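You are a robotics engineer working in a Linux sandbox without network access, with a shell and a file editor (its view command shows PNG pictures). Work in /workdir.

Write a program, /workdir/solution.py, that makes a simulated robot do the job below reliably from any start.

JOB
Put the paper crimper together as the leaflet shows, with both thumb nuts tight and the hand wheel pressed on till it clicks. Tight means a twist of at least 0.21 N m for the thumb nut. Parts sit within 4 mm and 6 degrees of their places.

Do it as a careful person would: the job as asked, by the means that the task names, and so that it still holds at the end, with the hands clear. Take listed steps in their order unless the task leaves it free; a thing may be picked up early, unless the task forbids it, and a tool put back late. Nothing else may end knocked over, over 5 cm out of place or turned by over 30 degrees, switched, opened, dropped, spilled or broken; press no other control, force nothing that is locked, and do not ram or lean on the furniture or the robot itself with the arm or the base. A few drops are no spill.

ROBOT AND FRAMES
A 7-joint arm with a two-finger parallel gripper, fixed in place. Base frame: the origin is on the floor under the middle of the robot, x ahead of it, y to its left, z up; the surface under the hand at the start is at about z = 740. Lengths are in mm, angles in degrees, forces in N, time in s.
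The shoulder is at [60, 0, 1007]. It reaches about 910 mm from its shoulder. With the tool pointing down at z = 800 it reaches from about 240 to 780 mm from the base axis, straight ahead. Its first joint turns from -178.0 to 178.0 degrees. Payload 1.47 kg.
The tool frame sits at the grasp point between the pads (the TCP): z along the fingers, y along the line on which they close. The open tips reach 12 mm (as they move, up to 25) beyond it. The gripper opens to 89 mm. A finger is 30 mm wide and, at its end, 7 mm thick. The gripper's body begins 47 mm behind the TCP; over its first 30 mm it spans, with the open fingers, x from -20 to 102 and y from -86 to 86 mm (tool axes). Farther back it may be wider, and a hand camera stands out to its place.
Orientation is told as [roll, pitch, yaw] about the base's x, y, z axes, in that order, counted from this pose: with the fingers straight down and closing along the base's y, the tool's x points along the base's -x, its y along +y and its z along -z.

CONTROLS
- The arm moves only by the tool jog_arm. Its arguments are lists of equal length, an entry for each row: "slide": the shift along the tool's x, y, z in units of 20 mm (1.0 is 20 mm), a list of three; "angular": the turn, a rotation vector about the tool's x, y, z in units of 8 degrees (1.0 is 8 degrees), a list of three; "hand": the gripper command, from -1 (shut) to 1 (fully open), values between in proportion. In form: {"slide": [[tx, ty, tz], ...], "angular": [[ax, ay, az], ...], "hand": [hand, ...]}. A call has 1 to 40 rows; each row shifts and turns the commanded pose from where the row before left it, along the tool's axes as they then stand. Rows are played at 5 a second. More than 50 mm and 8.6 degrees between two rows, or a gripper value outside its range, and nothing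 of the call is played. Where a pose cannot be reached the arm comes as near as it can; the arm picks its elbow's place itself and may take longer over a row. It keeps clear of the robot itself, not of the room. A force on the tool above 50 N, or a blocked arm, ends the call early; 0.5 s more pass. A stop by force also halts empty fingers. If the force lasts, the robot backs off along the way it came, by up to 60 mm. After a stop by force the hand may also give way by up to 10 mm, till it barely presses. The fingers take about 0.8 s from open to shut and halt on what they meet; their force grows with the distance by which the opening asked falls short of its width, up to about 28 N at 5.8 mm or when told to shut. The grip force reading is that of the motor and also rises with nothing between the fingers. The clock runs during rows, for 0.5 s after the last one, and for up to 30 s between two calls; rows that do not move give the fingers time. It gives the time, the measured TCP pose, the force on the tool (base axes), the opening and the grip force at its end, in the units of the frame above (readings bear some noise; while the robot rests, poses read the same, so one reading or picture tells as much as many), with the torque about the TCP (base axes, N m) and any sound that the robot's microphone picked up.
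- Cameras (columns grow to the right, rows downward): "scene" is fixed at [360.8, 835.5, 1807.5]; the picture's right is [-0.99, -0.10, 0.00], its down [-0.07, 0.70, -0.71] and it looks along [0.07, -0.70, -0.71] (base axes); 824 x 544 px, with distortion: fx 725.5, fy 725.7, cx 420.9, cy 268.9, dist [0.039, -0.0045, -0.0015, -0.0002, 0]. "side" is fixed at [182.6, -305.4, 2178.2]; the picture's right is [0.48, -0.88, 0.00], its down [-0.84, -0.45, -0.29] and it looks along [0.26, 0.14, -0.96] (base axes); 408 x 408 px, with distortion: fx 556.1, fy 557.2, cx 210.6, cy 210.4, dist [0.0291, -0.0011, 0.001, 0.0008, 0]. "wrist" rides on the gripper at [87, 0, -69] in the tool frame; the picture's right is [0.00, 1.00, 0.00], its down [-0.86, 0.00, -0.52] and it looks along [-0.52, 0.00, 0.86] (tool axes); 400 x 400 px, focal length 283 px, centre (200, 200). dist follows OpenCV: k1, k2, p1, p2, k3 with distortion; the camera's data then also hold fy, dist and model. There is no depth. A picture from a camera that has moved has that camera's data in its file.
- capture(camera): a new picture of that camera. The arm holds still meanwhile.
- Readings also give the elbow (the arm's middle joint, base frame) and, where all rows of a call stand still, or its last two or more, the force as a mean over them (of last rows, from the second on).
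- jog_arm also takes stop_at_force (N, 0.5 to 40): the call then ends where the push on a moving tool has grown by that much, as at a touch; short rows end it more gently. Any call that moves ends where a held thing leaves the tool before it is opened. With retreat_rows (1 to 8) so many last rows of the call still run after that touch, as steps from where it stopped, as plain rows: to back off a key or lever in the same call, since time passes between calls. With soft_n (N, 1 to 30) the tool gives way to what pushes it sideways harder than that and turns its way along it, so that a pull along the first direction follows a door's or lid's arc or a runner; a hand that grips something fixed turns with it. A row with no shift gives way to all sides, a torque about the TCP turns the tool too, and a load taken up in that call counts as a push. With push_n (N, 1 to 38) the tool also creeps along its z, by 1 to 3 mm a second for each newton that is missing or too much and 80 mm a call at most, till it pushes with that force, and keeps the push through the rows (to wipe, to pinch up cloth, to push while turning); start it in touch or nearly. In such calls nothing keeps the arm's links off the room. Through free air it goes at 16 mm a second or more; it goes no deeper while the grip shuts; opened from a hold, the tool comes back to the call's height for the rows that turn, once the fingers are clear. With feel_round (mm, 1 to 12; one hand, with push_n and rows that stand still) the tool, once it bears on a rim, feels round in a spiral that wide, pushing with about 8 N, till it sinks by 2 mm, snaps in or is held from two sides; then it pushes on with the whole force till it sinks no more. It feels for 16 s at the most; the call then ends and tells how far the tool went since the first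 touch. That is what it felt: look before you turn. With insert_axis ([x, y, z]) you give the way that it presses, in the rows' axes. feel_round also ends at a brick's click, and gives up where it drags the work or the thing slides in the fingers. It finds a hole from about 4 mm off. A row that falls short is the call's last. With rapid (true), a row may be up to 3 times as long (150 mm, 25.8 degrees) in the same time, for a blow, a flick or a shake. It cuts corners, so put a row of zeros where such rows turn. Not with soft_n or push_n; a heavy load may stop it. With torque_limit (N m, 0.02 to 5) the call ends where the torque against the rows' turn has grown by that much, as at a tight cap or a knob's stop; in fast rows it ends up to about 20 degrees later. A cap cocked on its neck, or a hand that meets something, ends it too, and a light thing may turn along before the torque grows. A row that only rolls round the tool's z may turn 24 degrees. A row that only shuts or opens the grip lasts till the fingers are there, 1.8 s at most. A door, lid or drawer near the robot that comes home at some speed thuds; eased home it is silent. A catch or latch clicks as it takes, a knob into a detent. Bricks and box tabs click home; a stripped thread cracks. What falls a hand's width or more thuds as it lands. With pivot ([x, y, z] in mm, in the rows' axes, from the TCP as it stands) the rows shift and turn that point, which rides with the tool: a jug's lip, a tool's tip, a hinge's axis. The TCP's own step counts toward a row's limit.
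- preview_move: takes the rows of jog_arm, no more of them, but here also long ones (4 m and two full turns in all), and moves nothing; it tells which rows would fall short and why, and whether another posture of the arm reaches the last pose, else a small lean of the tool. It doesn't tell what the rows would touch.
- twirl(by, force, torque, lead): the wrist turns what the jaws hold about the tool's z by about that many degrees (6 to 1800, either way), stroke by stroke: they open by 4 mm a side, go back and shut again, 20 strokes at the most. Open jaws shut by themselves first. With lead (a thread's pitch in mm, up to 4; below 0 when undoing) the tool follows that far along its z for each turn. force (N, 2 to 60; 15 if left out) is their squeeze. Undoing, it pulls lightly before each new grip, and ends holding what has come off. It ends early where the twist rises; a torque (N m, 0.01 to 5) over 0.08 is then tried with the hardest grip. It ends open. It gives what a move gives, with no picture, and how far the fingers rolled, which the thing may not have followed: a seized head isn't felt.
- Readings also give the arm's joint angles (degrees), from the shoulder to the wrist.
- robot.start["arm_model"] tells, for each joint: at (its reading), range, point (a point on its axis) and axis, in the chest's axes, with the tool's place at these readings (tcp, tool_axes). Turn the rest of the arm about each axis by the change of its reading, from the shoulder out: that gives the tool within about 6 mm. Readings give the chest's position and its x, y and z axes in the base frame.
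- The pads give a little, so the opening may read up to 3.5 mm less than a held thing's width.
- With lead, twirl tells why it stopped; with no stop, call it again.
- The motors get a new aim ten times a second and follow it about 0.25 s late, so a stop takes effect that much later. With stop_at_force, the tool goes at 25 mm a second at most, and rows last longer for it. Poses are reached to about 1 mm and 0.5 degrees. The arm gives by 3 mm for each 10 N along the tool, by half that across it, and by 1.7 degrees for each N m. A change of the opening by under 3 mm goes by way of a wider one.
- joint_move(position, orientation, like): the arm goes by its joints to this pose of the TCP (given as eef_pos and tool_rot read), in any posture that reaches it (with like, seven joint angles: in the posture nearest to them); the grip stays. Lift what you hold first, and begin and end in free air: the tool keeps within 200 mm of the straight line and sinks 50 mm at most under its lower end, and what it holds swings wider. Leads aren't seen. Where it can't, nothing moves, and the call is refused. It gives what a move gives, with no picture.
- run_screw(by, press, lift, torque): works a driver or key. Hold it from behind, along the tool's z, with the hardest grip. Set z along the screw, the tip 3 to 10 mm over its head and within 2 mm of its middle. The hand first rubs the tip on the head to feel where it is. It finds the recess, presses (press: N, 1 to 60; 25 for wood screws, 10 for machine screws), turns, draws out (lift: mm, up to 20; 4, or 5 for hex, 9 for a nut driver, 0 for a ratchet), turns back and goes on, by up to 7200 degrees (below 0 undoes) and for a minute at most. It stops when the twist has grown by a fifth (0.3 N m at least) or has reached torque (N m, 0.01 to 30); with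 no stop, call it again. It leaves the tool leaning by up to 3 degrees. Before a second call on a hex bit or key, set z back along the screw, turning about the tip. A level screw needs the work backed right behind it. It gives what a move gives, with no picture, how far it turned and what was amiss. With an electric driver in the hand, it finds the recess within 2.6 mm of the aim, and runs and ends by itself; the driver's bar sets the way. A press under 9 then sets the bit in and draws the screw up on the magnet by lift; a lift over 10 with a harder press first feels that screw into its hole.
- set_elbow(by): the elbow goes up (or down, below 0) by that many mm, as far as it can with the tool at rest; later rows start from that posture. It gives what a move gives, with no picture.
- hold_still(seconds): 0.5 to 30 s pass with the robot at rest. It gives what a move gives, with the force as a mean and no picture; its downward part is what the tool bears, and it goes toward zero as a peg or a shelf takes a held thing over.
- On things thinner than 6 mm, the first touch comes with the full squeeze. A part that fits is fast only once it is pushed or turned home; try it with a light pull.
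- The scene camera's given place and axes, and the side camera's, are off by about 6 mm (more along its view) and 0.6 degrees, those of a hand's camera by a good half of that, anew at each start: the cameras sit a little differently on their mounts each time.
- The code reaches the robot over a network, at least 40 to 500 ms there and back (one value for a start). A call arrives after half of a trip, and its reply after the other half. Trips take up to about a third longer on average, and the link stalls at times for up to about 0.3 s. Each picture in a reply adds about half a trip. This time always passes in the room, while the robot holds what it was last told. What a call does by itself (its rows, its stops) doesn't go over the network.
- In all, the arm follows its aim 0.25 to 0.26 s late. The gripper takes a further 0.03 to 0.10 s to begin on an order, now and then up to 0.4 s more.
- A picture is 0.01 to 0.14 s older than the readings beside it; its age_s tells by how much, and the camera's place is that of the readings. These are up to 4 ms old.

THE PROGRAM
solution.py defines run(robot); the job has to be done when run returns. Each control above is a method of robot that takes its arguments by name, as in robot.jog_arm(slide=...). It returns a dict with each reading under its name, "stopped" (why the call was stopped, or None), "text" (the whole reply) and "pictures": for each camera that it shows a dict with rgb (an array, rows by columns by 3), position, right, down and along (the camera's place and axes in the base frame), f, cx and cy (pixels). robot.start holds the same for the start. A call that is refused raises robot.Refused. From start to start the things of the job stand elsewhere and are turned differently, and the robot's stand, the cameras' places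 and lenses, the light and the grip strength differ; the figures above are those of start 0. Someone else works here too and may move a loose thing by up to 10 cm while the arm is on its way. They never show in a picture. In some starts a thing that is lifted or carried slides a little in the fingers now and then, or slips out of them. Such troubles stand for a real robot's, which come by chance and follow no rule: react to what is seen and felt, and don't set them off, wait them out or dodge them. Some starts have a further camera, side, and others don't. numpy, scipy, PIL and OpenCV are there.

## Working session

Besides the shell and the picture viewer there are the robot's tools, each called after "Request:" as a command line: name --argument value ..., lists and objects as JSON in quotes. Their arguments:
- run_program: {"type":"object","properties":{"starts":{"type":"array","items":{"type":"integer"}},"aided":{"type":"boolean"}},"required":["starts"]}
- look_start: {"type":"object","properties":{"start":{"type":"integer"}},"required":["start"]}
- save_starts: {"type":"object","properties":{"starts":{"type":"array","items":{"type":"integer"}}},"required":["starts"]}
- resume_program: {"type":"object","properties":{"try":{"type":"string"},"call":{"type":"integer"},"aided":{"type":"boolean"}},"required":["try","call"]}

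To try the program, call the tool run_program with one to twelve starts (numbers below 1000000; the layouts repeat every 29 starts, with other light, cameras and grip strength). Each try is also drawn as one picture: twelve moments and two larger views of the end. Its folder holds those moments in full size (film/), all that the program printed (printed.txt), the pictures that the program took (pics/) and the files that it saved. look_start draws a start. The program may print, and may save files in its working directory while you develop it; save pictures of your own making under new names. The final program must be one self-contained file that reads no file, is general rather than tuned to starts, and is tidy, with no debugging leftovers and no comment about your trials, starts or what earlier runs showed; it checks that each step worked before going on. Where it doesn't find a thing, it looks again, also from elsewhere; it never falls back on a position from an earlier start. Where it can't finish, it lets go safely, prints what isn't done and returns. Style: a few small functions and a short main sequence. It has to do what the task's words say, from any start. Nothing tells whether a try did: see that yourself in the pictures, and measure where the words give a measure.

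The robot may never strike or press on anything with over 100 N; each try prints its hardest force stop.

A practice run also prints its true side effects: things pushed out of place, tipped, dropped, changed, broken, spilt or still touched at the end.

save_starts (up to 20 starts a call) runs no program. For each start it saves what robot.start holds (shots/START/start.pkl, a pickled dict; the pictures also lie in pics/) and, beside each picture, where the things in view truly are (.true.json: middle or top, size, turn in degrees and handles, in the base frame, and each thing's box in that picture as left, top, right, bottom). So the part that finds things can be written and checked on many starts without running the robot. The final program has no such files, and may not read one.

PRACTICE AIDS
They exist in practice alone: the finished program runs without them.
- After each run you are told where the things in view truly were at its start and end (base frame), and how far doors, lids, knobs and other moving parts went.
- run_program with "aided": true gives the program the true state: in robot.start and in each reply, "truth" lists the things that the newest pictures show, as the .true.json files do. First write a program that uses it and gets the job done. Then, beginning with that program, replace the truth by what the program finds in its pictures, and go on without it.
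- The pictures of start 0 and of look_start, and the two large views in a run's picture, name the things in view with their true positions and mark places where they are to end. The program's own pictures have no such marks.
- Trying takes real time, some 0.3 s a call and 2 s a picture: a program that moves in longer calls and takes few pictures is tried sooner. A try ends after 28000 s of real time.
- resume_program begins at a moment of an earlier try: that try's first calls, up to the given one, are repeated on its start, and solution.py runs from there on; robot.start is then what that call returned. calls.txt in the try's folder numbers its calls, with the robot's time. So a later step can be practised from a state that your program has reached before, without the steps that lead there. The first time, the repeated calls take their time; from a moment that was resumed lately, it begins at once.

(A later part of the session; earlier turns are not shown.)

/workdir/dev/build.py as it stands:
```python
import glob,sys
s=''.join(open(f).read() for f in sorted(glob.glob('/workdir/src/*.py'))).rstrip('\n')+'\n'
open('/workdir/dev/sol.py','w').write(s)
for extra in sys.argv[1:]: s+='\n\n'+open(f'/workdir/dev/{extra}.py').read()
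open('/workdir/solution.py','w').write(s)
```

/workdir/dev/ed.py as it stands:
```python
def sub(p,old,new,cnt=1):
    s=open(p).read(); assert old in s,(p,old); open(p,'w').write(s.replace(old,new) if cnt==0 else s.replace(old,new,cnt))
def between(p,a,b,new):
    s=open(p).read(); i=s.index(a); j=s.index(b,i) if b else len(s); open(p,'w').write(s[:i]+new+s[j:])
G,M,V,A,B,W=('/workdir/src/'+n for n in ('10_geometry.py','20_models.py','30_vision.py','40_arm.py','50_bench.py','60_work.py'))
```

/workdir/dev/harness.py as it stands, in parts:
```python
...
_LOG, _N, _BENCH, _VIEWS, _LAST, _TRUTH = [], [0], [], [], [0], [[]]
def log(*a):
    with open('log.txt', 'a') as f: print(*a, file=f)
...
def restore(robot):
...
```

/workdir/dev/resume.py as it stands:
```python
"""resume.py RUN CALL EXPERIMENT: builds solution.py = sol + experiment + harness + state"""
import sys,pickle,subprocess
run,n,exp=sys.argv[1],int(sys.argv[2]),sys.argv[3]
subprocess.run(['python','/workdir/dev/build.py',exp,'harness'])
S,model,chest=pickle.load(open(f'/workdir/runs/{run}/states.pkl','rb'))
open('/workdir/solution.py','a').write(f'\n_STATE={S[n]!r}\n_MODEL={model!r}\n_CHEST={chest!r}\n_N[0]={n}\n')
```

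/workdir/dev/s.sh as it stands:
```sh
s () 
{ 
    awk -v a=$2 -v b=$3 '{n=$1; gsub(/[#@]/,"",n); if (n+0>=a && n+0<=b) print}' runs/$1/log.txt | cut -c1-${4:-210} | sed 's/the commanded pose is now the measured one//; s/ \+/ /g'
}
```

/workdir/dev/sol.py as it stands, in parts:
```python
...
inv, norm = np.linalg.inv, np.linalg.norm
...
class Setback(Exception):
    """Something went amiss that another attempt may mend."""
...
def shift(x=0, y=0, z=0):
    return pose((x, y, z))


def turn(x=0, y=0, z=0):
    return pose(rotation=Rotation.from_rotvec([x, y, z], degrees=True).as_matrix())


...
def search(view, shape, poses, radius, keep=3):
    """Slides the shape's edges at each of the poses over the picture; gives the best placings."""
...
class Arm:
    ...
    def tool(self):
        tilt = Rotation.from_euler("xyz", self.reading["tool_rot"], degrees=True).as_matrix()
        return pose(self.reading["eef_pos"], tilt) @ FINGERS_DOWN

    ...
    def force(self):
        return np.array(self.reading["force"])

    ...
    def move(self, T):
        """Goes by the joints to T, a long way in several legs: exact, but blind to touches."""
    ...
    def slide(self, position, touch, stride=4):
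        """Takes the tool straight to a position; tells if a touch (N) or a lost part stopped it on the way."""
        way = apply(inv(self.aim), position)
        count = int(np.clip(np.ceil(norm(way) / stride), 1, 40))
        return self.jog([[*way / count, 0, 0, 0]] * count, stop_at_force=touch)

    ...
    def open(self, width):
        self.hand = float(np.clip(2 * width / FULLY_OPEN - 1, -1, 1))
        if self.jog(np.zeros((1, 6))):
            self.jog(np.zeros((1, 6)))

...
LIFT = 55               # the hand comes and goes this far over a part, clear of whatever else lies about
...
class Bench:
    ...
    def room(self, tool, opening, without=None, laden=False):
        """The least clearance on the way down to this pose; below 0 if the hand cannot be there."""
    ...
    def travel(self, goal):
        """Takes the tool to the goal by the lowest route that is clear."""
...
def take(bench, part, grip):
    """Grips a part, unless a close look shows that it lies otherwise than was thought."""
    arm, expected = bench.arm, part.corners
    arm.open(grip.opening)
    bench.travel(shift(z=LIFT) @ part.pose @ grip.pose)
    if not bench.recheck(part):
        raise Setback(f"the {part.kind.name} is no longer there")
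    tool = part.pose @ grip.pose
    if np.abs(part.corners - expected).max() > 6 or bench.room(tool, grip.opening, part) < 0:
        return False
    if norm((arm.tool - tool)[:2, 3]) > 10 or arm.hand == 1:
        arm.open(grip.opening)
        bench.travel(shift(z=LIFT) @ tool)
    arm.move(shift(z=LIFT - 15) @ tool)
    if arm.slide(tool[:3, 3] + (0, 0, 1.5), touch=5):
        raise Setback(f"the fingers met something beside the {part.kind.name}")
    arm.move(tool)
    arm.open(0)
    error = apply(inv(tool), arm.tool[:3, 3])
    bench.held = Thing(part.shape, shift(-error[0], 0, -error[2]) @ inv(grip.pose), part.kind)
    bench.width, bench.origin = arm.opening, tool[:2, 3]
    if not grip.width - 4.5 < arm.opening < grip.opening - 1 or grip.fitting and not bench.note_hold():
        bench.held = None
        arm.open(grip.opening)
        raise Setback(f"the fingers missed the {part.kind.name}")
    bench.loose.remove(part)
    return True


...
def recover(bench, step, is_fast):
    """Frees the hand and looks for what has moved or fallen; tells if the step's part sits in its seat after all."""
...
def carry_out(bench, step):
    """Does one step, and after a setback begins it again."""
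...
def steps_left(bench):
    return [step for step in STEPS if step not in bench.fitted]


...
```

Request:
run_program --starts '[0,2,5]' --aided true

```text
start 0: the program ran to its end; ended at 515 s after 223 calls; force stops 0; side effects: none; picture: runs/029_start0/film.png
truly, at the start (base frame, mm): bearing block middle [684.0, 116.0, 754.0], turned 135.0 degrees; bearing block middle [655.0, -195.0, 754.0], turned 73.0 degrees; bearing block middle [768.0, 174.0, 754.0], turned 125.0 degrees; bearing block middle [458.0, 101.0, 754.0], turned 76.0 degrees; drive roller middle [544.0, 105.0, 761.0], turned 173.0 degrees; top roller middle [609.0, 108.0, 761.0], turned 173.0 degrees; paper guide middle [354.0, -126.0, 748.0], turned -98.0 degrees; paper guide middle [420.0, -8.0, 748.0], turned -5.0 degrees; bridge plate middle [417.0, -362.0, 750.0], turned -2.0 degrees; thumb nut middle [684.0, -300.0, 747.0], turned -6.0 degrees; thumb nut middle [730.0, -190.0, 747.0], turned 57.0 degrees; hand wheel middle [699.0, -356.0, 758.0], turned 81.0 degrees; black straw middle [473.0, 313.0, 745.0], turned -91.0 degrees; roller rest middle [576.0, 112.0, 751.0], turned -97.0 degrees; black straw middle [520.0, 321.0, 745.0], turned -88.0 degrees; blue straw middle [567.0, 315.0, 745.0], turned -91.0 degrees
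truly, at the end (base frame, mm): bearing block middle [684.0, 116.0, 754.0], turned 135.0 degrees; bearing block middle [655.0, -195.0, 754.0], turned 73.0 degrees; bearing block middle [768.0, 174.0, 754.0], turned 125.0 degrees; bearing block middle [458.0, 101.0, 754.0], turned 76.0 degrees; drive roller middle [544.0, 105.0, 761.0], turned 173.0 degrees; top roller middle [609.0, 108.0, 761.0], turned 173.0 degrees; paper guide middle [354.0, -126.0, 748.0], turned -98.0 degrees; paper guide middle [420.0, -8.0, 748.0], turned -5.0 degrees; bridge plate middle [405.0, -422.0, 750.0], turned 5.0 degrees; thumb nut middle [684.0, -300.0, 747.0], turned -6.0 degrees; thumb nut middle [730.0, -190.0, 747.0], turned 57.0 degrees; hand wheel middle [699.0, -356.0, 758.0], turned 81.0 degrees

start 2: the program ran to its end; ended at 444 s after 213 calls; force stops 0; side effects: none; picture: runs/029_start2/film.png
truly, at the start (base frame, mm): bearing block middle [682.0, 144.0, 754.0], turned -101.0 degrees; bearing block middle [564.0, -215.0, 754.0], turned 117.0 degrees; bearing block middle [625.0, 197.0, 754.0], turned -84.0 degrees; bearing block middle [712.0, 73.0, 754.0], turned -177.0 degrees; drive roller middle [504.0, 141.0, 761.0], turned 176.0 degrees; top roller middle [568.0, 147.0, 761.0], turned 176.0 degrees; paper guide middle [689.0, -429.0, 748.0], turned 82.0 degrees; paper guide middle [475.0, -299.0, 748.0], turned -48.0 degrees; bridge plate middle [419.0, -88.0, 750.0], turned -90.0 degrees; thumb nut middle [725.0, -30.0, 747.0], turned -18.0 degrees; thumb nut middle [698.0, -256.0, 747.0], turned -101.0 degrees; hand wheel middle [679.0, -196.0, 758.0], turned 58.0 degrees
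truly, at the end (base frame, mm): bearing block middle [682.0, 144.0, 754.0], turned -101.0 degrees; bearing block middle [564.0, -215.0, 754.0], turned 117.0 degrees; bearing block middle [625.0, 197.0, 754.0], turned -84.0 degrees; bearing block middle [712.0, 73.0, 754.0], turned -177.0 degrees; drive roller middle [504.0, 141.0, 761.0], turned 176.0 degrees; top roller middle [568.0, 147.0, 761.0], turned 176.0 degrees; paper guide middle [689.0, -429.0, 748.0], turned 82.0 degrees; paper guide middle [475.0, -299.0, 748.0], turned -48.0 degrees; bridge plate middle [294.0, -86.0, 750.0], turned -118.0 degrees; thumb nut middle [725.0, -30.0, 747.0], turned -18.0 degrees; thumb nut middle [698.0, -256.0, 747.0], turned -101.0 degrees; hand wheel middle [679.0, -196.0, 758.0], turned 58.0 degrees; roller rest middle [536.0, 149.0, 751.0], turned -94.0 degrees; black straw middle [473.0, 313.0, 745.0], turned -91.0 degrees

start 5: the program ran to its end; ended at 752 s after 338 calls; force stops 0; side effects: none; picture: runs/029_start5/film.png
truly, at the start (base frame, mm): bearing block middle [368.0, -69.0, 754.0], turned 18.0 degrees; bearing block middle [718.0, -188.0, 754.0], turned -96.0 degrees; bearing block middle [464.0, -74.0, 754.0], turned 46.0 degrees; bearing block middle [692.0, 28.0, 754.0], turned 41.0 degrees; drive roller middle [539.0, 96.0, 761.0], turned 178.0 degrees; top roller middle [603.0, 103.0, 761.0], turned 178.0 degrees; paper guide middle [574.0, -391.0, 748.0], turned 88.0 degrees; paper guide middle [785.0, -327.0, 748.0], turned 85.0 degrees; bridge plate middle [463.0, -301.0, 750.0], turned -67.0 degrees; thumb nut middle [737.0, -117.0, 747.0], turned 39.0 degrees; thumb nut middle [659.0, -230.0, 747.0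], turned 67.0 degrees; hand wheel middle [746.0, -244.0, 758.0], turned 52.0 degrees; black straw middle [473.0, 263.0, 745.0], turned -91.0 degrees; black straw middle [520.0, 271.0, 745.0], turned -88.0 degrees; roller rest middle [570.0, 104.0, 751.0], turned -92.0 degrees; blue straw middle [567.0, 265.0, 745.0], turned -91.0 degrees
truly, at the end (base frame, mm): bearing block middle [368.0, -69.0, 754.0], turned 18.0 degrees; bearing block middle [718.0, -188.0, 754.0], turned -96.0 degrees; bearing block middle [464.0, -74.0, 754.0], turned 46.0 degrees; bearing block middle [692.0, 28.0, 754.0], turned 41.0 degrees; drive roller middle [539.0, 96.0, 761.0], turned 178.0 degrees; top roller middle [603.0, 103.0, 761.0], turned 178.0 degrees; paper guide middle [574.0, -391.0, 748.0], turned 88.0 degrees; paper guide middle [785.0, -327.0, 748.0], turned 85.0 degrees; bridge plate middle [366.0, -402.0, 750.0], turned 151.0 degrees; thumb nut middle [737.0, -117.0, 747.0], turned 39.0 degrees; thumb nut middle [659.0, -230.0, 747.0], turned 67.0 degrees; hand wheel middle [746.0, -244.0, 758.0], turned 52.0 degrees
```

```bash
cd /workdir && for n in 0 2 5; do echo == $n; grep -E "RESULT|SETBACK|push_n|^LANDED|TIPOVER|Error" runs/029_start$n/log.txt | grep -v "no clear way" | cut -c1-200| sed 's/ \+/ /g'; done
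```

```text
== 0
LANDED 76 [0. 0. 1.] False
 @58 !!!!! SETBACK the held thing left the tool; the commanded pose is now the measured one
LANDED -64 [-0. -0. 1.] False
 @87 !!!!! SETBACK it found no way there; nothing moved
 @87 !!!!! SETBACK it found no way there; nothing moved
LANDED -76 [0. 0. 1.] False
LANDED 70 [-0. -0. 1.] False
 @146 !!!!! SETBACK the held thing left the tool; the commanded pose is now the measured one
LANDED 64 [-0. -0. 1.] False
LANDED -76 [-0. 0. 1.] False
LANDED 64 [-0. -0. -1.] False
== 2
LANDED 76 [-0. 0. 1.] False
LANDED 76 [0. 0. 1.] False
LANDED -64 [ 0. -0. 1.] False
 @113 !!!!! SETBACK the bridge plate has not come up
LANDED -76 [0. 0. 1.] False
LANDED -76 [0. 0. 1.] False
LANDED 70 [ 0. 0. -1.] False
== 5
LANDED 70 [ 0. -0. -1.] False
LANDED -76 [ 0. -0. 1.] False
LANDED -64 [ 0. -0. -1.] False
 @169 !!!!! SETBACK the held thing left the tool; the commanded pose is now the measured one
 @226 !!!!! SETBACK the held thing left the tool; the commanded pose is now the measured one
LANDED -70 [-0. 0. -1.] False
LANDED -76 [-0. -0. 1.] False
```

```bash
cd /workdir && grep -n -E "TIPOVER" runs/018_*/log.txt runs/025_*/log.txt runs/017_*/log.txt | grep bridge | cut -c1-200; . dev/s.sh; s 025_start302 370 402 150; ls dev/e_*.py; cat dev/e_go.py 2>/dev/null
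```

```text
runs/018_start205/log.txt:567:   @513 tip_over TIPOVER bridge plate True
runs/025_start302/log.txt:441:   @400 tip_over TIPOVER bridge plate True
#371 t728 joint err [-0.2 0.3 -0.2] -> [531.0, 161.7, 909.8] [0.1, 0.0, -48.0] F[0.2, -0.3, -0.5] w88.6 
 @372 note_parts nut[675 26]0.90 nut[714 -43]0.90 wheel[ 596 -170]0.79 plate[435 79]0.85F MISSING []
 @372 sits_in False bridge plate [ -61.15 182.72 -55. -175.46 -40.16 0. ] s0.85
 @372 choose_grip bridge plate [434.9 78.5 760. 180. 0. 115.8] of 0 -> None
 @372 choose_grip bridge plate [434.9 78.5 760. 180. 0. 115.8] of 208 -> (array([435.7, 76.7, 764.2, -0. , 0. , 115.8]), 58, 14)
#373 t737 jog_a 1x[0. 0. 0.] w72 -> [531.0, 161.5, 909.9] [0.0, 0.0, -48.1] F[0.3, 1.0, -0.6] w72.0 
#374 t740 joint err [-0.2 0.1 0.2] -> [489.8, 117.2, 863.2] [-0.1, 0.1, -146.2] F[0.8, -0.3, 0.7] w72.0 
#375 t743 joint err [-0.2 -0.1 0.1] -> [435.5, 76.6, 819.3] [-0.1, -0.1, 115.7] F[-0.3, -0.9, 0.1] w72.0 
 @376 recheck True bridge plate [ 435.2 78.5 760. -180. -0. 115.8] up -1 TRUE err [ 0.8 0.5 -0. ] tilt 180
#377 t751 joint err [-0.4 0.2 -0.4] -> [435.7, 76.9, 803.8] [0.0, -0.1, 115.8] F[0.3, 0.6, 0.1] w72.0 
#378 t753 jog_a 10x[ 0. -0. 38.5] w72 {'stop_at_force': 5} -> [436.0, 77.4, 764.6] [0.0, -0.1, 115.8] F[0.3, 0.2, 0.2] w72.0 
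#379 t754 joint err [-0.2 0.7 0.5] -> [435.9, 77.4, 764.7] [0.0, -0.1, 115.8] F[0.1, -1.1, 1.4] w72.0 
#380 t756 jog_a 1x[0. 0. 0.] w0 -> [436.3, 76.5, 763.5] [-0.1, -0.1, 115.8] F[1.5, -0.3, -0.5] w58.0 
#381 t760 jog_a 6x[ 0.3 -0.1 -54.3] w0 {'stop_at_force': 15} -> [436.6, 76.4, 819.4] [-0.1, 0.0, 115.8] F[0.0, -0.4, -1.4] w58.0 
#382 t762 joint err [-0.2 0.1 0. ] -> [436.4, 76.5, 895.5] [-0.1, 0.0, 115.8] F[0.7, 0.1, -1.5] w58.0 
#383 t766 joint err [0.2 0.6 0.3] -> [432.5, 81.6, 895.8] [-14.5, 89.8, 65.5] F[-0.2, 0.5, 0.3] w0.0 stopped: the held thing left the tool 
 @383 !!!!! SETBACK the held thing left the tool; 
#384 t767 jog_a 1x[0. 0. 0.] w9 -> [432.5, 81.6, 895.8] [-11.5, 89.8, 68.5] F[0.6, -1.0, 0.5] w8.2 
#385 t769 jog_a 1x[0. 0. 0.] w89 -> [432.5, 81.6, 895.8] [-11.3, 89.8, 68.7] F[0.3, -0.1, -0.2] w88.9 
#386 t772 joint err [-0.3 0.1 -0.1] -> [404.0, 63.0, 921.7] [29.4, 23.3, 138.2] F[-0.1, 0.1, 0.0] w88.9 
#387 t774 joint err [-0.2 0.4 0.1] -> [393.7, 82.0, 996.1] [0.3, 31.2, -179.8] F[-0.1, -0.8, 1.1] w88.9 
 @388 !!!!! SETBACK the arm has no clear way
#389 t777 joint err [ 0.3 -0.4 0.1] -> [474.3, 45.1, 910.1] [-0.1, -0.3, 139.1] F[0.3, -0.2, 0.5] w88.9 
#391 t780 joint err [-0.4 0.5 -0.2] -> [460.5, 92.1, 909.8] [0.0, -0.2, -160.7] F[0.2, 0.2, -1.2] w88.9 
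#392 t782 joint err [ 0.3 -0.2 0.5] -> [443.3, 135.4, 910.5] [0.0, 0.2, -100.9] F[-1.0, -0.7, -0.5] w88.9 
#394 t785 joint err [-0.1 0.4 -0.1] -> [390.9, 118.1, 909.9] [0.0, -0.1, -41.0] F[-0.7, -0.1, -0.1] w88.9 
 @395 note_parts nut[675 26]0.90 nut[714 -43]0.90 wheel[ 596 -170]0.79 plate[329 62]0.80F MISSING []
 @395 sits_in False bridge plate [-67.89 288.68 -45.9 68.84 -69.97 -69.97] s0.80
 @395 choose_grip bridge plate [328.9 71.7 769.1 90. -0. -0.9] of 8 -> (array([328.2, 25.7, 816.5, 0. , 0. , 179.1]), 0, 14)
#396 t794 jog_a 1x[0. 0. 0.] w0 -> [391.1, 118.0, 909.8] [-0.1, -0.1, -41.1] F[-0.4, 0.3, 0.1] w0.0 
#397 t796 joint err [-0.5 0.3 -0.5] -> [361.7, 68.2, 892.4] [-0.1, 0.1, -110.9] F[1.2, -0.9, -0.6] w0.0 
#398 t799 joint err [-0.9 -0. 0. ] -> [327.3, 25.7, 871.5] [-0.1, 0.2, 179.0] F[-0.7, 0.2, 0.2] w0.0 
#399 t802 jog_a 14x[-0. -0. 55.] w0 {'stop_at_force': 4} -> [327.1, 25.7, 816.7] [-0.1, 0.2, 179.1] F[-1.0, 0.6, -0.3] w0.0 
#400 t805 jog_a 7x[ -0. -28. -0.] w0 {'stop_at_force': 4} -> [328.3, 53.8, 816.8] [-0.1, 0.2, 179.1] F[-0.8, 0.4, -0.3] w0.0 
 @400 tip_over TIPOVER bridge plate True
 @400 !!!!! SETBACK the bridge plate could not be gripped
#401 t806 jog_a 1x[0. 0. 0.] w9 -> [328.3, 53.6, 816.8] [-0.1, 0.2, 179.1] F[0.2, -0.2, 0.5] w7.9 
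#402 t810 jog_a 8x[ -0.3 0.1 -78.5] w9 {'stop_at_force': 15} -> [329.1, 53.2, 896.4] [-0.1, 0.2, 179.1] F[0.4, -0.2, -0.3] w7.9 
dev/e_edge.py
dev/e_nudge.py
dev/e_nut.py
```

```bash
cd /workdir && cat > dev/e_go.py <<'E'
def experiment(robot):
    b = restore(robot); b.held = None; b.origin = None
    step = steps_left(b)[0]; recover(b, step, False); carry_out(b, step)
E
python dev/resume.py 025_start302 385 e_go
```

```text
(no output)
```

Request:
resume_program --try "025_start302" --call 385 --aided true

```text
start 302: the program ran to its end; ended at 1380 s after 276 calls; force stops 2, the hardest at 50 N; side effects: cr guide0 is still touched; picture: runs/030_start302/film.png
truly, at the start (base frame, mm): bearing block middle [350.0, 301.0, 754.0], turned 173.0 degrees; bearing block middle [433.0, 176.0, 754.0], turned 70.0 degrees; bearing block middle [671.0, 278.0, 754.0], turned 142.0 degrees; bearing block middle [697.0, 367.0, 754.0], turned -118.0 degrees; drive roller middle [527.0, 340.0, 761.0], turned 174.0 degrees; top roller middle [592.0, 343.0, 761.0], turned 174.0 degrees; paper guide middle [558.0, 3.0, 748.0], turned -176.0 degrees; paper guide middle [549.0, -88.0, 748.0], turned -24.0 degrees; bridge plate middle [411.0, 67.0, 750.0], turned 139.0 degrees; thumb nut middle [675.0, 26.0, 747.0], turned -34.0 degrees; thumb nut middle [714.0, -43.0, 747.0], turned -4.0 degrees; hand wheel middle [596.0, -169.0, 758.0], turned 69.0 degrees
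truly, at the end (base frame, mm): bearing block middle [617.0, 191.0, 772.0], turned 90.0 degrees; bearing block middle [618.0, 90.0, 772.0], turned 90.0 degrees; bearing block middle [618.0, 190.0, 800.0], turned 90.0 degrees; bearing block middle [621.0, 306.0, 754.0], turned -113.0 degrees; drive roller middle [617.0, 130.0, 780.0], turned -180.0 degrees; top roller middle [618.0, 139.0, 807.0], turned 8.0 degrees; paper guide middle [496.0, 122.0, 748.0], turned -77.0 degrees; paper guide middle [661.0, 139.0, 792.0], turned -90.0 degrees; bridge plate middle [443.0, 93.0, 750.0], turned 99.0 degrees; thumb nut middle [675.0, 26.0, 747.0], turned -34.0 degrees; thumb nut middle [714.0, -43.0, 747.0], turned -4.0 degrees; hand wheel middle [596.0, -169.0, 758.0], turned 69.0 degrees; roller rest middle [559.0, 347.0, 751.0], turned -96.0 degrees; black straw middle [473.0, 513.0, 745.0], turned -91.0 degrees; leaflet middle [880.0, 115.0, 873.0], turned -89.0 degrees; black straw middle [520.0, 521.0, 745.0], turned -88.0 degrees
ERR Unfinished(Setback('the fingers met something beside the bridge plate'))
```

```bash
cd /workdir && grep -E "RESULT|SETBACK|push_n|note_parts|TIPOVER|Error|=====|recheck" runs/030_start302/log.txt | grep -v "no clear way" | cut -c1-200| sed 's/ \+/ /g'
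```

```text
 @398 note_parts nut[675 26]0.00 nut[714 -43]0.00 wheel[ 596 -170]0.00 plate[459 93]0.87F MISSING []
 @402 recheck True bridge plate [ 459. 92.8 760. -180. 0. 99.9] up -1
 @404 !!!!! SETBACK the fingers met something beside the bridge plate
 @418 note_parts nut[675 26]0.00 nut[714 -43]0.00 wheel[ 596 -170]0.00 plate[459 93]0.87F MISSING []
 @422 recheck True bridge plate [458.8 93. 760. 180. -0. 99.9] up -1
 @428 !!!!! SETBACK the fingers missed the bridge plate
 @442 note_parts nut[675 26]0.00 nut[714 -43]0.00 wheel[ 596 -170]0.00 plate[473 95]0.84F MISSING []
 @445 recheck True bridge plate [473.6 94.7 760. 180. 0. 99.4] up -1 TRUE err [ 0.4 0.3 -0. ] tilt 180
 @451 !!!!! SETBACK the fingers missed the bridge plate
 @466 note_parts nut[675 26]0.00 nut[714 -43]0.00 wheel[ 596 -170]0.00 plate[443 93]0.82F MISSING []
 @470 recheck True bridge plate [442.4 93.2 760. 180. -0. 98.9] up -1 TRUE err [ 0.6 -0.2 -0. ] tilt 180
 @472 !!!!! SETBACK the fingers met something beside the bridge plate
 @487 note_parts nut[675 26]0.00 nut[714 -43]0.00 wheel[ 596 -170]0.00 plate[442 93]0.82F MISSING []
 @491 recheck True bridge plate [442.7 93.3 760. 180. 0. 98.9] up -1 TRUE err [ 0.3 -0.3 -0. ] tilt 180
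 @493 !!!!! SETBACK the fingers met something beside the bridge plate
 @504 note_parts nut[675 26]0.00 nut[714 -43]0.00 wheel[ 596 -170]0.00 plate[443 93]0.82F MISSING []
 @509 recheck True bridge plate [442.5 93.2 760. 180. -0. 98.9] up -1 TRUE err [ 0.5 -0.2 -0. ] tilt 180
 @511 !!!!! SETBACK the fingers met something beside the bridge plate
 @522 note_parts nut[675 26]0.00 nut[714 -43]0.00 wheel[ 596 -170]0.00 plate[442 93]0.82F MISSING []
 @527 recheck True bridge plate [442.9 93. 760. 180. -0. 98.8] up -1
 @529 !!!!! SETBACK the fingers met something beside the bridge plate
 @542 note_parts nut[675 26]0.00 nut[714 -43]0.00 wheel[ 596 -170]0.00 plate[443 93]0.82F MISSING []
 @546 recheck True bridge plate [442.7 93.1 760. 180. -0. 98.9] up -1 TRUE err [ 0.3 -0.1 -0. ] tilt 180
 @548 !!!!! SETBACK the fingers met something beside the bridge plate
 @561 note_parts nut[675 26]0.00 nut[714 -43]0.00 wheel[ 596 -170]0.00 plate[443 93]0.82F MISSING []
 @565 recheck True bridge plate [442.3 93.2 760. 180. -0. 98.9] up -1
 @567 !!!!! SETBACK the fingers met something beside the bridge plate
 @580 note_parts nut[675 26]0.00 nut[714 -43]0.00 wheel[ 596 -170]0.00 plate[442 93]0.82F MISSING []
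 @584 recheck True bridge plate [442.7 93.1 760. 180. -0. 98.9] up -1 TRUE err [ 0.3 -0.1 -0. ] tilt 180
 @586 !!!!! SETBACK the fingers met something beside the bridge plate
 @599 note_parts nut[675 26]0.00 nut[714 -43]0.00 wheel[ 596 -170]0.00 plate[443 93]0.82F MISSING []
 @603 recheck True bridge plate [442.5 93.2 760. 180. 0. 98.9] up -1 TRUE err [ 0.5 -0.2 -0. ] tilt 180
 @605 !!!!! SETBACK the fingers met something beside the bridge plate
 @618 note_parts nut[675 26]0.00 nut[714 -43]0.00 wheel[ 596 -170]0.00 plate[443 93]0.82F MISSING []
 @622 recheck True bridge plate [442.5 93.3 760. 180. -0. 98.9] up -1 TRUE err [ 0.5 -0.3 -0. ] tilt 180
 @624 !!!!! SETBACK the fingers met something beside the bridge plate
 @636 note_parts nut[675 26]0.00 nut[714 -43]0.00 wheel[ 596 -170]0.00 plate[443 93]0.82F MISSING []
 @640 recheck True bridge plate [442.8 93.2 760. 180. -0. 98.9] up -1 TRUE err [ 0.2 -0.2 -0. ] tilt 180
 @642 !!!!! SETBACK the fingers met something beside the bridge plate
 @654 note_parts nut[675 26]0.00 nut[714 -43]0.00 wheel[ 596 -170]0.00 plate[443 93]0.82F MISSING []
 @659 recheck True bridge plate [442.7 93.3 760. 180. -0. 98.9] up -1
 @661 !!!!! SETBACK the fingers met something beside the bridge plate
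```

```bash
cd /workdir && grep -c "force on the tool\|stopped.*force" runs/030_start302/log.txt; grep -E "stopped" runs/030_start302/log.txt | sed 's/.*stopped/stopped/' | cut -c1-90 | sed 's/[0-9.]\+/N/g' | sort | uniq -c; for f in runs/0{15,16,17,18,20,24,25}_*/log.txt; do grep SETBACK $f | grep -v "no clear way" | sed 's/.*SETBACK //' | cut -c1-60 | uniq -c | awk -v f=$f '$1>=3 && !/dev drop/{print f, $0}'; done
```

```text
14
     12 stopped in row N: the force on the tool changed by as much as was asked 
      2 stopped in row N: the force on the tool passed its limit at N N (the readings are from af
runs/015_start134/log.txt      11 it found no way there; nothing moved
runs/015_start139/log.txt      10 the hand cannot get at the thumb nut
runs/016_start163/log.txt       9 no top roller is to be seen
runs/016_start166/log.txt       3 the part has slipped out
runs/016_start166/log.txt       3 the thumb nut is no longer there
runs/016_start167/log.txt       4 the bearing block is no longer there
runs/016_start167/log.txt      10 the hand cannot get at the hand wheel
runs/016_start168/log.txt      10 the thumb nut is no longer there
runs/017_start169/log.txt       9 the hand cannot get at the bridge plate
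runs/017_start170/log.txt      10 the hand cannot get at the bearing block
runs/017_start197/log.txt      10 the thumb nut is no longer there
runs/018_start198/log.txt       9 the bearing block is no longer there
runs/018_start199/log.txt       9 the thumb nut is no longer there
runs/018_start200/log.txt       3 the thumb nut has not come up
runs/018_start201/log.txt       9 no bearing block is to be seen
runs/018_start202/log.txt       6 the fingers missed the bearing block
runs/018_start204/log.txt       9 the bearing block is no longer there
runs/025_start304/log.txt      11 the bearing block could not be gripped
runs/025_start308/log.txt      13 the bearing block could not be gripped
runs/025_start310/log.txt      10 no paper guide is to be seen
```

```bash
cd /workdir && n=$(grep -n "passed its limit" runs/030_start302/log.txt | head -1 | cut -d: -f1); sed -n "$((n-9)),$((n+4))p" runs/030_start302/log.txt | sed 's/ \+/ /g' | cut -c1-330; grep "passed its limit" runs/030_start302/log.txt | tail -1 | cut -c1-300
```

```text
 @418 choose_grip bridge plate [ 459. 92.8 760. -180. 0. 99.9] of 0 -> None
 @418 choose_grip bridge plate [ 459. 92.8 760. -180. 0. 99.9] of 208 -> (array([459.3, 90.8, 764.2, 0. , 0. , 99.9]), 58, 14.0)
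#419 t838 jog_a 1x[0. 0. 0.] w72 -> [499.1, 128.8, 909.8] [0.0, -0.1, -136.0] F[-0.2, 0.7, 0.3] w72.1 
#420 t840 joint err [ 0.2 -0.6 -0.1] -> [483.4, 109.3, 862.5] [0.0, -0.1, 162.0] F[0.7, 0.3, 0.2] w72.1 
#421 t843 joint err [-0.7 -0. 0.3] -> [458.6, 90.8, 819.5] [-0.3, 0.0, 99.8] F[-0.7, -0.6, -1.0] w72.1 
 @422 recheck True bridge plate [458.8 93. 760. 180. -0. 99.9] up -1
#423 t848 joint err [-0.1 -0.1 -0.4] -> [459.0, 90.9, 803.8] [0.0, 0.0, 99.9] F[0.5, -0.5, -0.7] w72.1 
#424 t851 jog_a 10x[ 0. 0. 38.5] w72 {'stop_at_force': 5} -> [459.8, 91.1, 767.1] [-0.1, 0.0, 99.9] F[-1.9, 0.5, 0.7] w71.7 
#425 t852 joint err [1.1 0.2 1.7] -> [460.2, 91.2, 765.9] [-0.4, 0.0, 99.9] F[-1.5, 0.8, 2.9] w72.5 
#426 t854 jog_a 1x[0. 0. 0.] w0 -> [459.1, 90.4, 773.4] [-0.1, 0.0, 99.6] F[0.3, 0.7, 0.0] w0.0 stops so far: 1, the hardest at 50 N stopped in row 1: the force on the tool passed its limit at 50 N (the readings are from after the stop) 
#427 t855 jog_a 1x[0. 0. 0.] w0 -> [459.1, 90.6, 773.2] [-0.2, 0.1, 99.6] F[-0.1, 0.3, -0.1] w0.0 stops so far: 1, the hardest at 50 N 
#428 t857 jog_a 1x[0. 0. 0.] w72 -> [459.2, 90.6, 773.3] [-0.2, 0.1, 99.6] F[-1.0, -0.5, 0.2] w72.2 stops so far: 1, the hardest at 50 N 
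 @428 !!!!! SETBACK the fingers missed the bridge plate
#429 t863 jog_a 13x[ -0.2 -0.3 -121.6] w72 {'stop_at_force': 15} -> [458.1, 91.2, 895.7] [-0.2, 0.1, 99.6] F[-0.5, 0.4, 0.3] w72.2 stops so far: 1, the hardest at 50 N 
#449 t908 jog_a 1x[0. 0. 0.] w0  -> [480.1, 87.4, 780.9] [1.6, 17.2, -88.4] F[-1.3, -0.7, 3.7] w0.0 stops so far: 2, the hardest at 50 N stopped in row 1: the force on the tool passed its limit at 50 N (the readings are from after the stop) 
```

```bash
cd /workdir && python - <<'E'
import glob,re,numpy as np
F=[]
for f in glob.glob('runs/02[045]_*/log.txt')+glob.glob('runs/01[578]_*/log.txt'):
    L=[l for l in open(f) if l.startswith('#')]
    for a,b,c in zip(L,L[1:],L[2:]):
        if "'stop_at_force': 5" in a and ' joint ' in b and '1x[0. 0. 0.] w0' in c:
            z=float(re.search(r'F\[[^,]+,[^,]+, ([^\]]+)\]',b).group(1)); z2=float(re.search(r'F\[[^,]+,[^,]+, ([^\]]+)\]',c).group(1)); w=float(re.search(r'\] w([0-9.]+)',c.split('->')[1]).group(1))
            F.append((z,z2,w))
            if z>1.8 or 'limit' in c: print(f.split('/')[1],b.split()[0],z,z2,w,'limit' in c)
F=np.array(F); print(len(F),F[:,0].mean(),F[:,0].std())
E
```

```text
900 -0.012777777777777779 0.48962917437083114
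```

```bash
cd /workdir && python - <<'E'
import sys; sys.path.insert(0,'dev')
from ed import *
sub(W,'''    if arm.slide(tool[:3, 3] + (0, 0, 1.5), touch=5):
        raise Setback(f"the fingers met something beside the {part.kind.name}")
    arm.move(tool)
''','''    if not (touched := arm.slide(tool[:3, 3] + (0, 0, 1.5), touch=5)):
        arm.move(tool)
    if touched or arm.force[2] > 2:
        raise Setback(f"the fingers met something beside the {part.kind.name}")
''')
E
cat > dev/nook.py <<'E'
# ======== dev: lets parts fall into nooks, to test the recovery
_rng, _DONE, _PLAN = np.random.default_rng(), set(), [None]
_lift0, _take0 = lift, take
def take(bench, part, grip):
    _PLAN[0] = grip.fitting; return _take0(bench, part, grip)
def lift(bench):
    r = _lift0(bench); part = bench.held; k = len(bench.fitted); arm = bench.arm
    if _PLAN[0] and k in (0, 1, 9, 10, 11) and k not in _DONE and _rng.random() < .8:
        _DONE.add(k)
        xy = _rng.uniform((-17, -25), (17, 25)) if k < 2 else _rng.uniform((86, -35), (92, 35)) + (8 * (k == 11), 0)
        for z, yaw in product(range(12 if k < 2 else 2, 90, 4), _rng.permutation(24) * 15):
            G = bench.frame @ shift(*xy, z) @ turn(z=yaw) @ inv(part.pose)
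            if bench.room(G, arm.opening + 8, laden=True) > 2: break
        else: return r
        G = shift(z=_rng.uniform(0, 25) * (k < 2)) @ G
        bench.travel(shift(z=LIFT) @ G); arm.slide(G[:3, 3], touch=4); arm.open(arm.opening + 8); arm.hand = -1 if False else arm.hand
        log(f'   @{_N[0]} DROPPED {part.kind.name} at {xy.round()} from {z}')
        raise Setback('dev drop')
    return r
E
python dev/build.py harness nook; cp -r src v/src_031; python -c "print([ (n,n%29) for n in (454,483,512,455,456,457,458,459)])"
```

```text
[(454, 19), (483, 19), (512, 19), (455, 20), (456, 21), (457, 22), (458, 23), (459, 24)]
```

Request:
run_program --starts '[454,483,512,541,455,456,457,458]' --aided true

```text
start 454: the program ran to its end; ended at 1727 s after 647 calls; force stops 0; side effects: none; picture: runs/031_start454/film.png
truly, at the start (base frame, mm): bearing block middle [509.0, -78.0, 754.0], turned 86.0 degrees; bearing block middle [400.0, 229.0, 754.0], turned -169.0 degrees; bearing block middle [636.0, 171.0, 754.0], turned -53.0 degrees; bearing block middle [671.0, 270.0, 754.0], turned -19.0 degrees; drive roller middle [519.0, 233.0, 761.0], turned 180.0 degrees; top roller middle [583.0, 242.0, 761.0], turned 180.0 degrees; paper guide middle [559.0, -263.0, 748.0], turned 133.0 degrees; paper guide middle [773.0, -170.0, 748.0], turned -79.0 degrees; bridge plate middle [616.0, -130.0, 750.0], turned -136.0 degrees; thumb nut middle [807.0, -295.0, 747.0], turned -142.0 degrees; thumb nut middle [471.0, -270.0, 747.0], turned -58.0 degrees; hand wheel middle [706.0, -227.0, 758.0], turned 94.0 degrees
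truly, at the end (base frame, mm): bearing block middle [618.0, -10.0, 772.0], turned 90.0 degrees; bearing block middle [618.0, 90.0, 772.0], turned -90.0 degrees; bearing block middle [619.0, 90.0, 800.0], turned -90.0 degrees; bearing block middle [619.0, -11.0, 800.0], turned -90.0 degrees; drive roller middle [618.0, 30.0, 780.0], turned 180.0 degrees; top roller middle [619.0, 39.0, 808.0], turned 0.0 degrees; paper guide middle [662.0, 40.0, 792.0], turned 90.0 degrees; paper guide middle [575.0, 40.0, 792.0], turned -90.0 degrees; bridge plate middle [618.0, 41.0, 825.0], turned 90.0 degrees; thumb nut middle [710.0, 2.0, 753.0], turned 3.0 degrees; thumb nut middle [597.0, 90.0, 842.0], turned -99.0 degrees; hand wheel middle [706.0, -227.0, 758.0], turned 94.0 degrees; roller rest middle [550.0, 243.0, 751.0], turned -90.0 degrees
Stopped: the fingers met something beside the thumb nut.
Not fitted: thumb nut, hand wheel.

start 483: the program ran to its end; ended at 1656 s after 665 calls; force stops 0; side effects: none; picture: runs/031_start483/film.png
truly, at the start (base frame, mm): bearing block middle [509.0, -78.0, 754.0], turned 86.0 degrees; bearing block middle [400.0, 229.0, 754.0], turned -169.0 degrees; bearing block middle [636.0, 171.0, 754.0], turned -53.0 degrees; bearing block middle [671.0, 270.0, 754.0], turned -19.0 degrees; drive roller middle [519.0, 233.0, 761.0], turned 180.0 degrees; top roller middle [583.0, 242.0, 761.0], turned 180.0 degrees; paper guide middle [559.0, -263.0, 748.0], turned 133.0 degrees; paper guide middle [773.0, -170.0, 748.0], turned -79.0 degrees; bridge plate middle [616.0, -130.0, 750.0], turned -136.0 degrees; thumb nut middle [807.0, -295.0, 747.0], turned -142.0 degrees; thumb nut middle [471.0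, -270.0, 747.0], turned -58.0 degrees; hand wheel middle [706.0, -227.0, 758.0], turned 94.0 degrees; roller rest middle [550.0, 243.0, 751.0], turned -90.0 degrees; black straw middle [473.0, 413.0, 745.0], turned -91.0 degrees; black straw middle [520.0, 421.0, 745.0], turned -88.0 degrees; blue straw middle [567.0, 415.0, 745.0], turned -91.0 degrees
truly, at the end (base frame, mm): bearing block middle [619.0, -10.0, 772.0], turned 90.0 degrees; bearing block middle [619.0, 91.0, 772.0], turned 90.0 degrees; bearing block middle [618.0, 91.0, 800.0], turned -90.0 degrees; bearing block middle [618.0, -10.0, 800.0], turned -90.0 degrees; drive roller middle [618.0, 28.0, 780.0], turned 180.0 degrees; top roller middle [618.0, 38.0, 808.0], turned 0.0 degrees; paper guide middle [662.0, 40.0, 792.0], turned 90.0 degrees; paper guide middle [575.0, 41.0, 792.0], turned -90.0 degrees; bridge plate middle [619.0, 39.0, 825.0], turned 90.0 degrees; thumb nut middle [639.0, -10.0, 842.0], turned 169.0 degrees; thumb nut middle [597.0, 90.0, 842.0], turned -75.0 degrees; hand wheel middle [618.0, -42.0, 780.0], turned 2.0 degrees; roller rest middle [551.0, 242.0, 751.0], turned -90.0 degrees
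The paper crimper is put together.

start 512: the program ran to its end; ended at 1032 s after 446 calls; force stops 0; side effects: none; picture: runs/031_start512/film.png
truly, at the start (base frame, mm): bearing block middle [509.0, -78.0, 754.0], turned 86.0 degrees; bearing block middle [400.0, 229.0, 754.0], turned -169.0 degrees; bearing block middle [636.0, 171.0, 754.0], turned -53.0 degrees; bearing block middle [671.0, 270.0, 754.0], turned -19.0 degrees; drive roller middle [519.0, 233.0, 761.0], turned 180.0 degrees; top roller middle [583.0, 242.0, 761.0], turned 180.0 degrees; paper guide middle [559.0, -263.0, 748.0], turned 133.0 degrees; paper guide middle [773.0, -170.0, 748.0], turned -79.0 degrees; bridge plate middle [616.0, -130.0, 750.0], turned -136.0 degrees; thumb nut middle [807.0, -295.0, 747.0], turned -142.0 degrees; thumb nut middle [471.0, -270.0, 747.0], turned -58.0 degrees; hand wheel middle [706.0, -227.0, 758.0], turned 94.0 degrees
truly, at the end (base frame, mm): bearing block middle [632.0, 56.0, 764.0], turned 3.0 degrees; bearing block middle [619.0, 91.0, 772.0], turned 90.0 degrees; bearing block middle [636.0, 171.0, 754.0], turned -53.0 degrees; bearing block middle [671.0, 270.0, 754.0], turned -19.0 degrees; drive roller middle [519.0, 233.0, 761.0], turned 180.0 degrees; top roller middle [583.0, 242.0, 761.0], turned 180.0 degrees; paper guide middle [559.0, -263.0, 748.0], turned 133.0 degrees; paper guide middle [773.0, -170.0, 748.0], turned -79.0 degrees; bridge plate middle [616.0, -130.0, 750.0], turned -136.0 degrees; thumb nut middle [807.0, -295.0, 747.0], turned -142.0 degrees; thumb nut middle [471.0, -270.0, 747.0], turned -58.0 degrees; hand wheel middle [706.0, -227.0, 758.0], turned 94.0 degrees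; roller rest middle [550.0, 243.0, 751.0], turned -90.0 degrees
Stopped: the fingers met something beside the bearing block.
Not fitted: bearing block, drive roller, bearing block, bearing block, top roller, paper guide, paper guide, bridge plate, thumb nut, thumb nut, hand wheel.

start 541: the program ran to its end; ended at 2476 s after 799 calls; force stops 0; side effects: none; picture: runs/031_start541/film.png
truly, at the start (base frame, mm): bearing block middle [509.0, -78.0, 754.0], turned 86.0 degrees; bearing block middle [400.0, 229.0, 754.0], turned -169.0 degrees; bearing block middle [636.0, 171.0, 754.0], turned -53.0 degrees; bearing block middle [671.0, 270.0, 754.0], turned -19.0 degrees; drive roller middle [519.0, 233.0, 761.0], turned 180.0 degrees; top roller middle [583.0, 242.0, 761.0], turned 180.0 degrees; paper guide middle [559.0, -263.0, 748.0], turned 133.0 degrees; paper guide middle [773.0, -170.0, 748.0], turned -79.0 degrees; bridge plate middle [616.0, -130.0, 750.0], turned -136.0 degrees; thumb nut middle [807.0, -295.0, 747.0], turned -142.0 degrees; thumb nut middle [471.0, -270.0, 747.0], turned -58.0 degrees; hand wheel middle [706.0, -227.0, 758.0], turned 94.0 degrees; roller rest middle [550.0, 243.0, 751.0], turned -90.0 degrees
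truly, at the end (base frame, mm): bearing block middle [617.0, -10.0, 772.0], turned 90.0 degrees; bearing block middle [617.0, 91.0, 772.0], turned -90.0 degrees; bearing block middle [618.0, 90.0, 800.0], turned -90.0 degrees; bearing block middle [618.0, -11.0, 800.0], turned -90.0 degrees; drive roller middle [618.0, 30.0, 780.0], turned 180.0 degrees; top roller middle [618.0, 40.0, 808.0], turned 0.0 degrees; paper guide middle [661.0, 41.0, 792.0], turned 90.0 degrees; paper guide middle [576.0, 40.0, 792.0], turned -90.0 degrees; bridge plate middle [618.0, 40.0, 825.0], turned 90.0 degrees; thumb nut middle [699.0, 19.0, 753.0], turned -174.0 degrees; thumb nut middle [597.0, 90.0, 842.0], turned -82.0 degrees; hand wheel middle [706.0, -227.0, 758.0], turned 94.0 degrees; roller rest middle [551.0, 243.0, 751.0], turned -90.0 degrees
Stopped: the thumb nut could not be gripped.
Not fitted: thumb nut, hand wheel.

start 455: the program ran to its end; ended at 1313 s after 494 calls; force stops 0; side effects: none; picture: runs/031_start455/film.png
truly, at the start (base frame, mm): bearing block middle [691.0, -248.0, 754.0], turned 74.0 degrees; bearing block middle [719.0, 203.0, 754.0], turned -97.0 degrees; bearing block middle [663.0, -163.0, 754.0], turned 117.0 degrees; bearing block middle [717.0, -146.0, 754.0], turned -177.0 degrees; drive roller middle [504.0, 64.0, 761.0], turned -147.0 degrees; top roller middle [552.0, 107.0, 761.0], turned -147.0 degrees; paper guide middle [733.0, -19.0, 748.0], turned 104.0 degrees; paper guide middle [431.0, -305.0, 748.0], turned -9.0 degrees; bridge plate middle [379.0, -111.0, 750.0], turned 36.0 degrees; thumb nut middle [556.0, -258.0, 747.0], turned 88.0 degrees; thumb nut middle [504.0, -237.0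, 747.0], turned 161.0 degrees; hand wheel middle [736.0, -300.0, 758.0], turned 69.0 degrees
truly, at the end (base frame, mm): bearing block middle [618.0, -110.0, 772.0], turned 90.0 degrees; bearing block middle [618.0, -9.0, 800.0], turned -90.0 degrees; bearing block middle [618.0, -110.0, 800.0], turned 90.0 degrees; bearing block middle [618.0, -9.0, 772.0], turned -90.0 degrees; drive roller middle [617.0, -72.0, 780.0], turned -180.0 degrees; top roller middle [618.0, -62.0, 808.0], turned -180.0 degrees; paper guide middle [575.0, -60.0, 792.0], turned 90.0 degrees; paper guide middle [661.0, -60.0, 792.0], turned -90.0 degrees; bridge plate middle [617.0, -60.0, 825.0], turned -90.0 degrees; thumb nut middle [597.0, -10.0, 842.0], turned 77.0 degrees; thumb nut middle [639.0, -110.0, 842.0], turned -139.0 degrees; hand wheel middle [618.0, -142.0, 780.0], turned 1.0 degrees; roller rest middle [525.0, 90.0, 751.0], turned -57.0 degrees; black straw middle [473.0, 313.0, 745.0], turned -91.0 degrees
The paper crimper is put together.

start 456: the program ran to its end; ended at 1747 s after 707 calls; force stops 0; side effects: none; picture: runs/031_start456/film.png
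truly, at the start (base frame, mm): bearing block middle [778.0, 69.0, 754.0], turned -155.0 degrees; bearing block middle [619.0, 59.0, 754.0], turned -102.0 degrees; bearing block middle [619.0, -47.0, 754.0], turned 34.0 degrees; bearing block middle [675.0, 70.0, 754.0], turned -125.0 degrees; drive roller middle [483.0, -20.0, 761.0], turned -148.0 degrees; top roller middle [532.0, 22.0, 761.0], turned -148.0 degrees; paper guide middle [422.0, -148.0, 748.0], turned 109.0 degrees; paper guide middle [634.0, -345.0, 748.0], turned 58.0 degrees; bridge plate middle [494.0, -372.0, 750.0], turned -147.0 degrees; thumb nut middle [499.0, -248.0, 747.0], turned 16.0 degrees; thumb nut middle [752.0, -506.0, 747.0], turned -103.0 degrees; hand wheel middle [719.0, -428.0, 758.0], turned 99.0 degrees
truly, at the end (base frame, mm): bearing block middle [618.0, -210.0, 800.0], turned 90.0 degrees; bearing block middle [618.0, -210.0, 772.0], turned -90.0 degrees; bearing block middle [618.0, -109.0, 772.0], turned -90.0 degrees; bearing block middle [618.0, -109.0, 800.0], turned -90.0 degrees; drive roller middle [618.0, -172.0, 780.0], turned -180.0 degrees; top roller middle [617.0, -158.0, 808.0], turned 0.0 degrees; paper guide middle [662.0, -160.0, 792.0], turned 90.0 degrees; paper guide middle [576.0, -160.0, 792.0], turned 90.0 degrees; bridge plate middle [618.0, -160.0, 825.0], turned -90.0 degrees; thumb nut middle [639.0, -210.0, 842.0], turned -72.0 degrees; thumb nut middle [597.0, -110.0, 842.0], turned -96.0 degrees; hand wheel middle [618.0, -242.0, 780.0], turned 2.0 degrees; roller rest middle [504.0, 5.0, 751.0], turned -58.0 degrees; black straw middle [473.0, 213.0, 745.0], turned -91.0 degrees; black straw middle [520.0, 221.0, 745.0], turned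 -88.0 degrees; blue straw middle [567.0, 215.0, 745.0], turned -91.0 degrees
The paper crimper is put together.

start 457: the program ran to its end; ended at 1250 s after 461 calls; force stops 0; side effects: none; picture: runs/031_start457/film.png
truly, at the start (base frame, mm): bearing block middle [519.0, -110.0, 754.0], turned -63.0 degrees; bearing block middle [576.0, -102.0, 754.0], turned 41.0 degrees; bearing block middle [584.0, -210.0, 754.0], turned 123.0 degrees; bearing block middle [419.0, -41.0, 754.0], turned 151.0 degrees; drive roller middle [610.0, 58.0, 761.0], turned 166.0 degrees; top roller middle [674.0, 52.0, 761.0], turned 166.0 degrees; paper guide middle [605.0, -327.0, 748.0], turned -44.0 degrees; paper guide middle [772.0, -476.0, 748.0], turned -57.0 degrees; bridge plate middle [653.0, -428.0, 750.0], turned -166.0 degrees; thumb nut middle [680.0, -268.0, 747.0], turned -58.0 degrees; thumb nut middle [498.0, -239.0, 747.0], turned -103.0 degrees; hand wheel middle [884.0, -291.0, 758.0], turned 128.0 degrees
truly, at the end (base frame, mm): bearing block middle [519.0, -110.0, 754.0], turned -63.0 degrees; bearing block middle [576.0, -102.0, 754.0], turned 41.0 degrees; bearing block middle [584.0, -210.0, 754.0], turned 123.0 degrees; bearing block middle [680.0, -131.0, 764.0], turned -180.0 degrees; drive roller middle [610.0, 58.0, 761.0], turned 166.0 degrees; top roller middle [674.0, 52.0, 761.0], turned 166.0 degrees; paper guide middle [605.0, -327.0, 748.0], turned -44.0 degrees; paper guide middle [772.0, -476.0, 748.0], turned -57.0 degrees; bridge plate middle [653.0, -428.0, 750.0], turned -166.0 degrees; thumb nut middle [680.0, -268.0, 747.0], turned -58.0 degrees; thumb nut middle [498.0, -239.0, 747.0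], turned -103.0 degrees; hand wheel middle [884.0, -291.0, 758.0], turned 128.0 degrees; roller rest middle [642.0, 60.0, 751.0], turned -104.0 degrees; black straw middle [523.0, 263.0, 745.0], turned -91.0 degrees; black straw middle [570.0, 271.0, 745.0], turned -88.0 degrees; blue straw middle [617.0, 265.0, 745.0], turned -91.0 degrees
Stopped: the fingers met something beside the bearing block.
Not fitted: bearing block, bearing block, drive roller, bearing block, bearing block, top roller, paper guide, paper guide, bridge plate, thumb nut, thumb nut, hand wheel.

start 458: the program ran to its end; ended at 903 s after 336 calls; force stops 0; side effects: none; picture: runs/031_start458/film.png
truly, at the start (base frame, mm): bearing block middle [539.0, -35.0, 754.0], turned 46.0 degrees; bearing block middle [625.0, -148.0, 754.0], turned -57.0 degrees; bearing block middle [774.0, -108.0, 754.0], turned -164.0 degrees; bearing block middle [479.0, 0.0, 754.0], turned 160.0 degrees; drive roller middle [593.0, 179.0, 761.0], turned 158.0 degrees; top roller middle [656.0, 163.0, 761.0], turned 158.0 degrees; paper guide middle [717.0, -176.0, 748.0], turned 130.0 degrees; paper guide middle [603.0, -294.0, 748.0], turned 100.0 degrees; bridge plate middle [476.0, -162.0, 750.0], turned 74.0 degrees; thumb nut middle [678.0, -332.0, 747.0], turned 12.0 degrees; thumb nut middle [765.0, -42.0, 747.0], turned 4.0 degrees; hand wheel middle [794.0, -210.0, 758.0], turned 106.0 degrees
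truly, at the end (base frame, mm): bearing block middle [539.0, -35.0, 754.0], turned 46.0 degrees; bearing block middle [625.0, -148.0, 754.0], turned -57.0 degrees; bearing block middle [774.0, -108.0, 754.0], turned -164.0 degrees; bearing block middle [652.0, -31.0, 764.0], turned -179.0 degrees; drive roller middle [593.0, 179.0, 761.0], turned 158.0 degrees; top roller middle [656.0, 163.0, 761.0], turned 158.0 degrees; paper guide middle [717.0, -176.0, 748.0], turned 130.0 degrees; paper guide middle [603.0, -294.0, 748.0], turned 100.0 degrees; bridge plate middle [476.0, -162.0, 750.0], turned 74.0 degrees; thumb nut middle [678.0, -332.0, 747.0], turned 12.0 degrees; thumb nut middle [765.0, -42.0, 747.0], turned 4.0 degrees; hand wheel middle [794.0, -210.0, 758.0], turned 106.0 degrees; roller rest middle [626.0, 176.0, 751.0], turned -112.0 degrees
Stopped: the fingers met something beside the bearing block.
Not fitted: bearing block, bearing block, drive roller, bearing block, bearing block, top roller, paper guide, paper guide, bridge plate, thumb nut, thumb nut, hand wheel.
```

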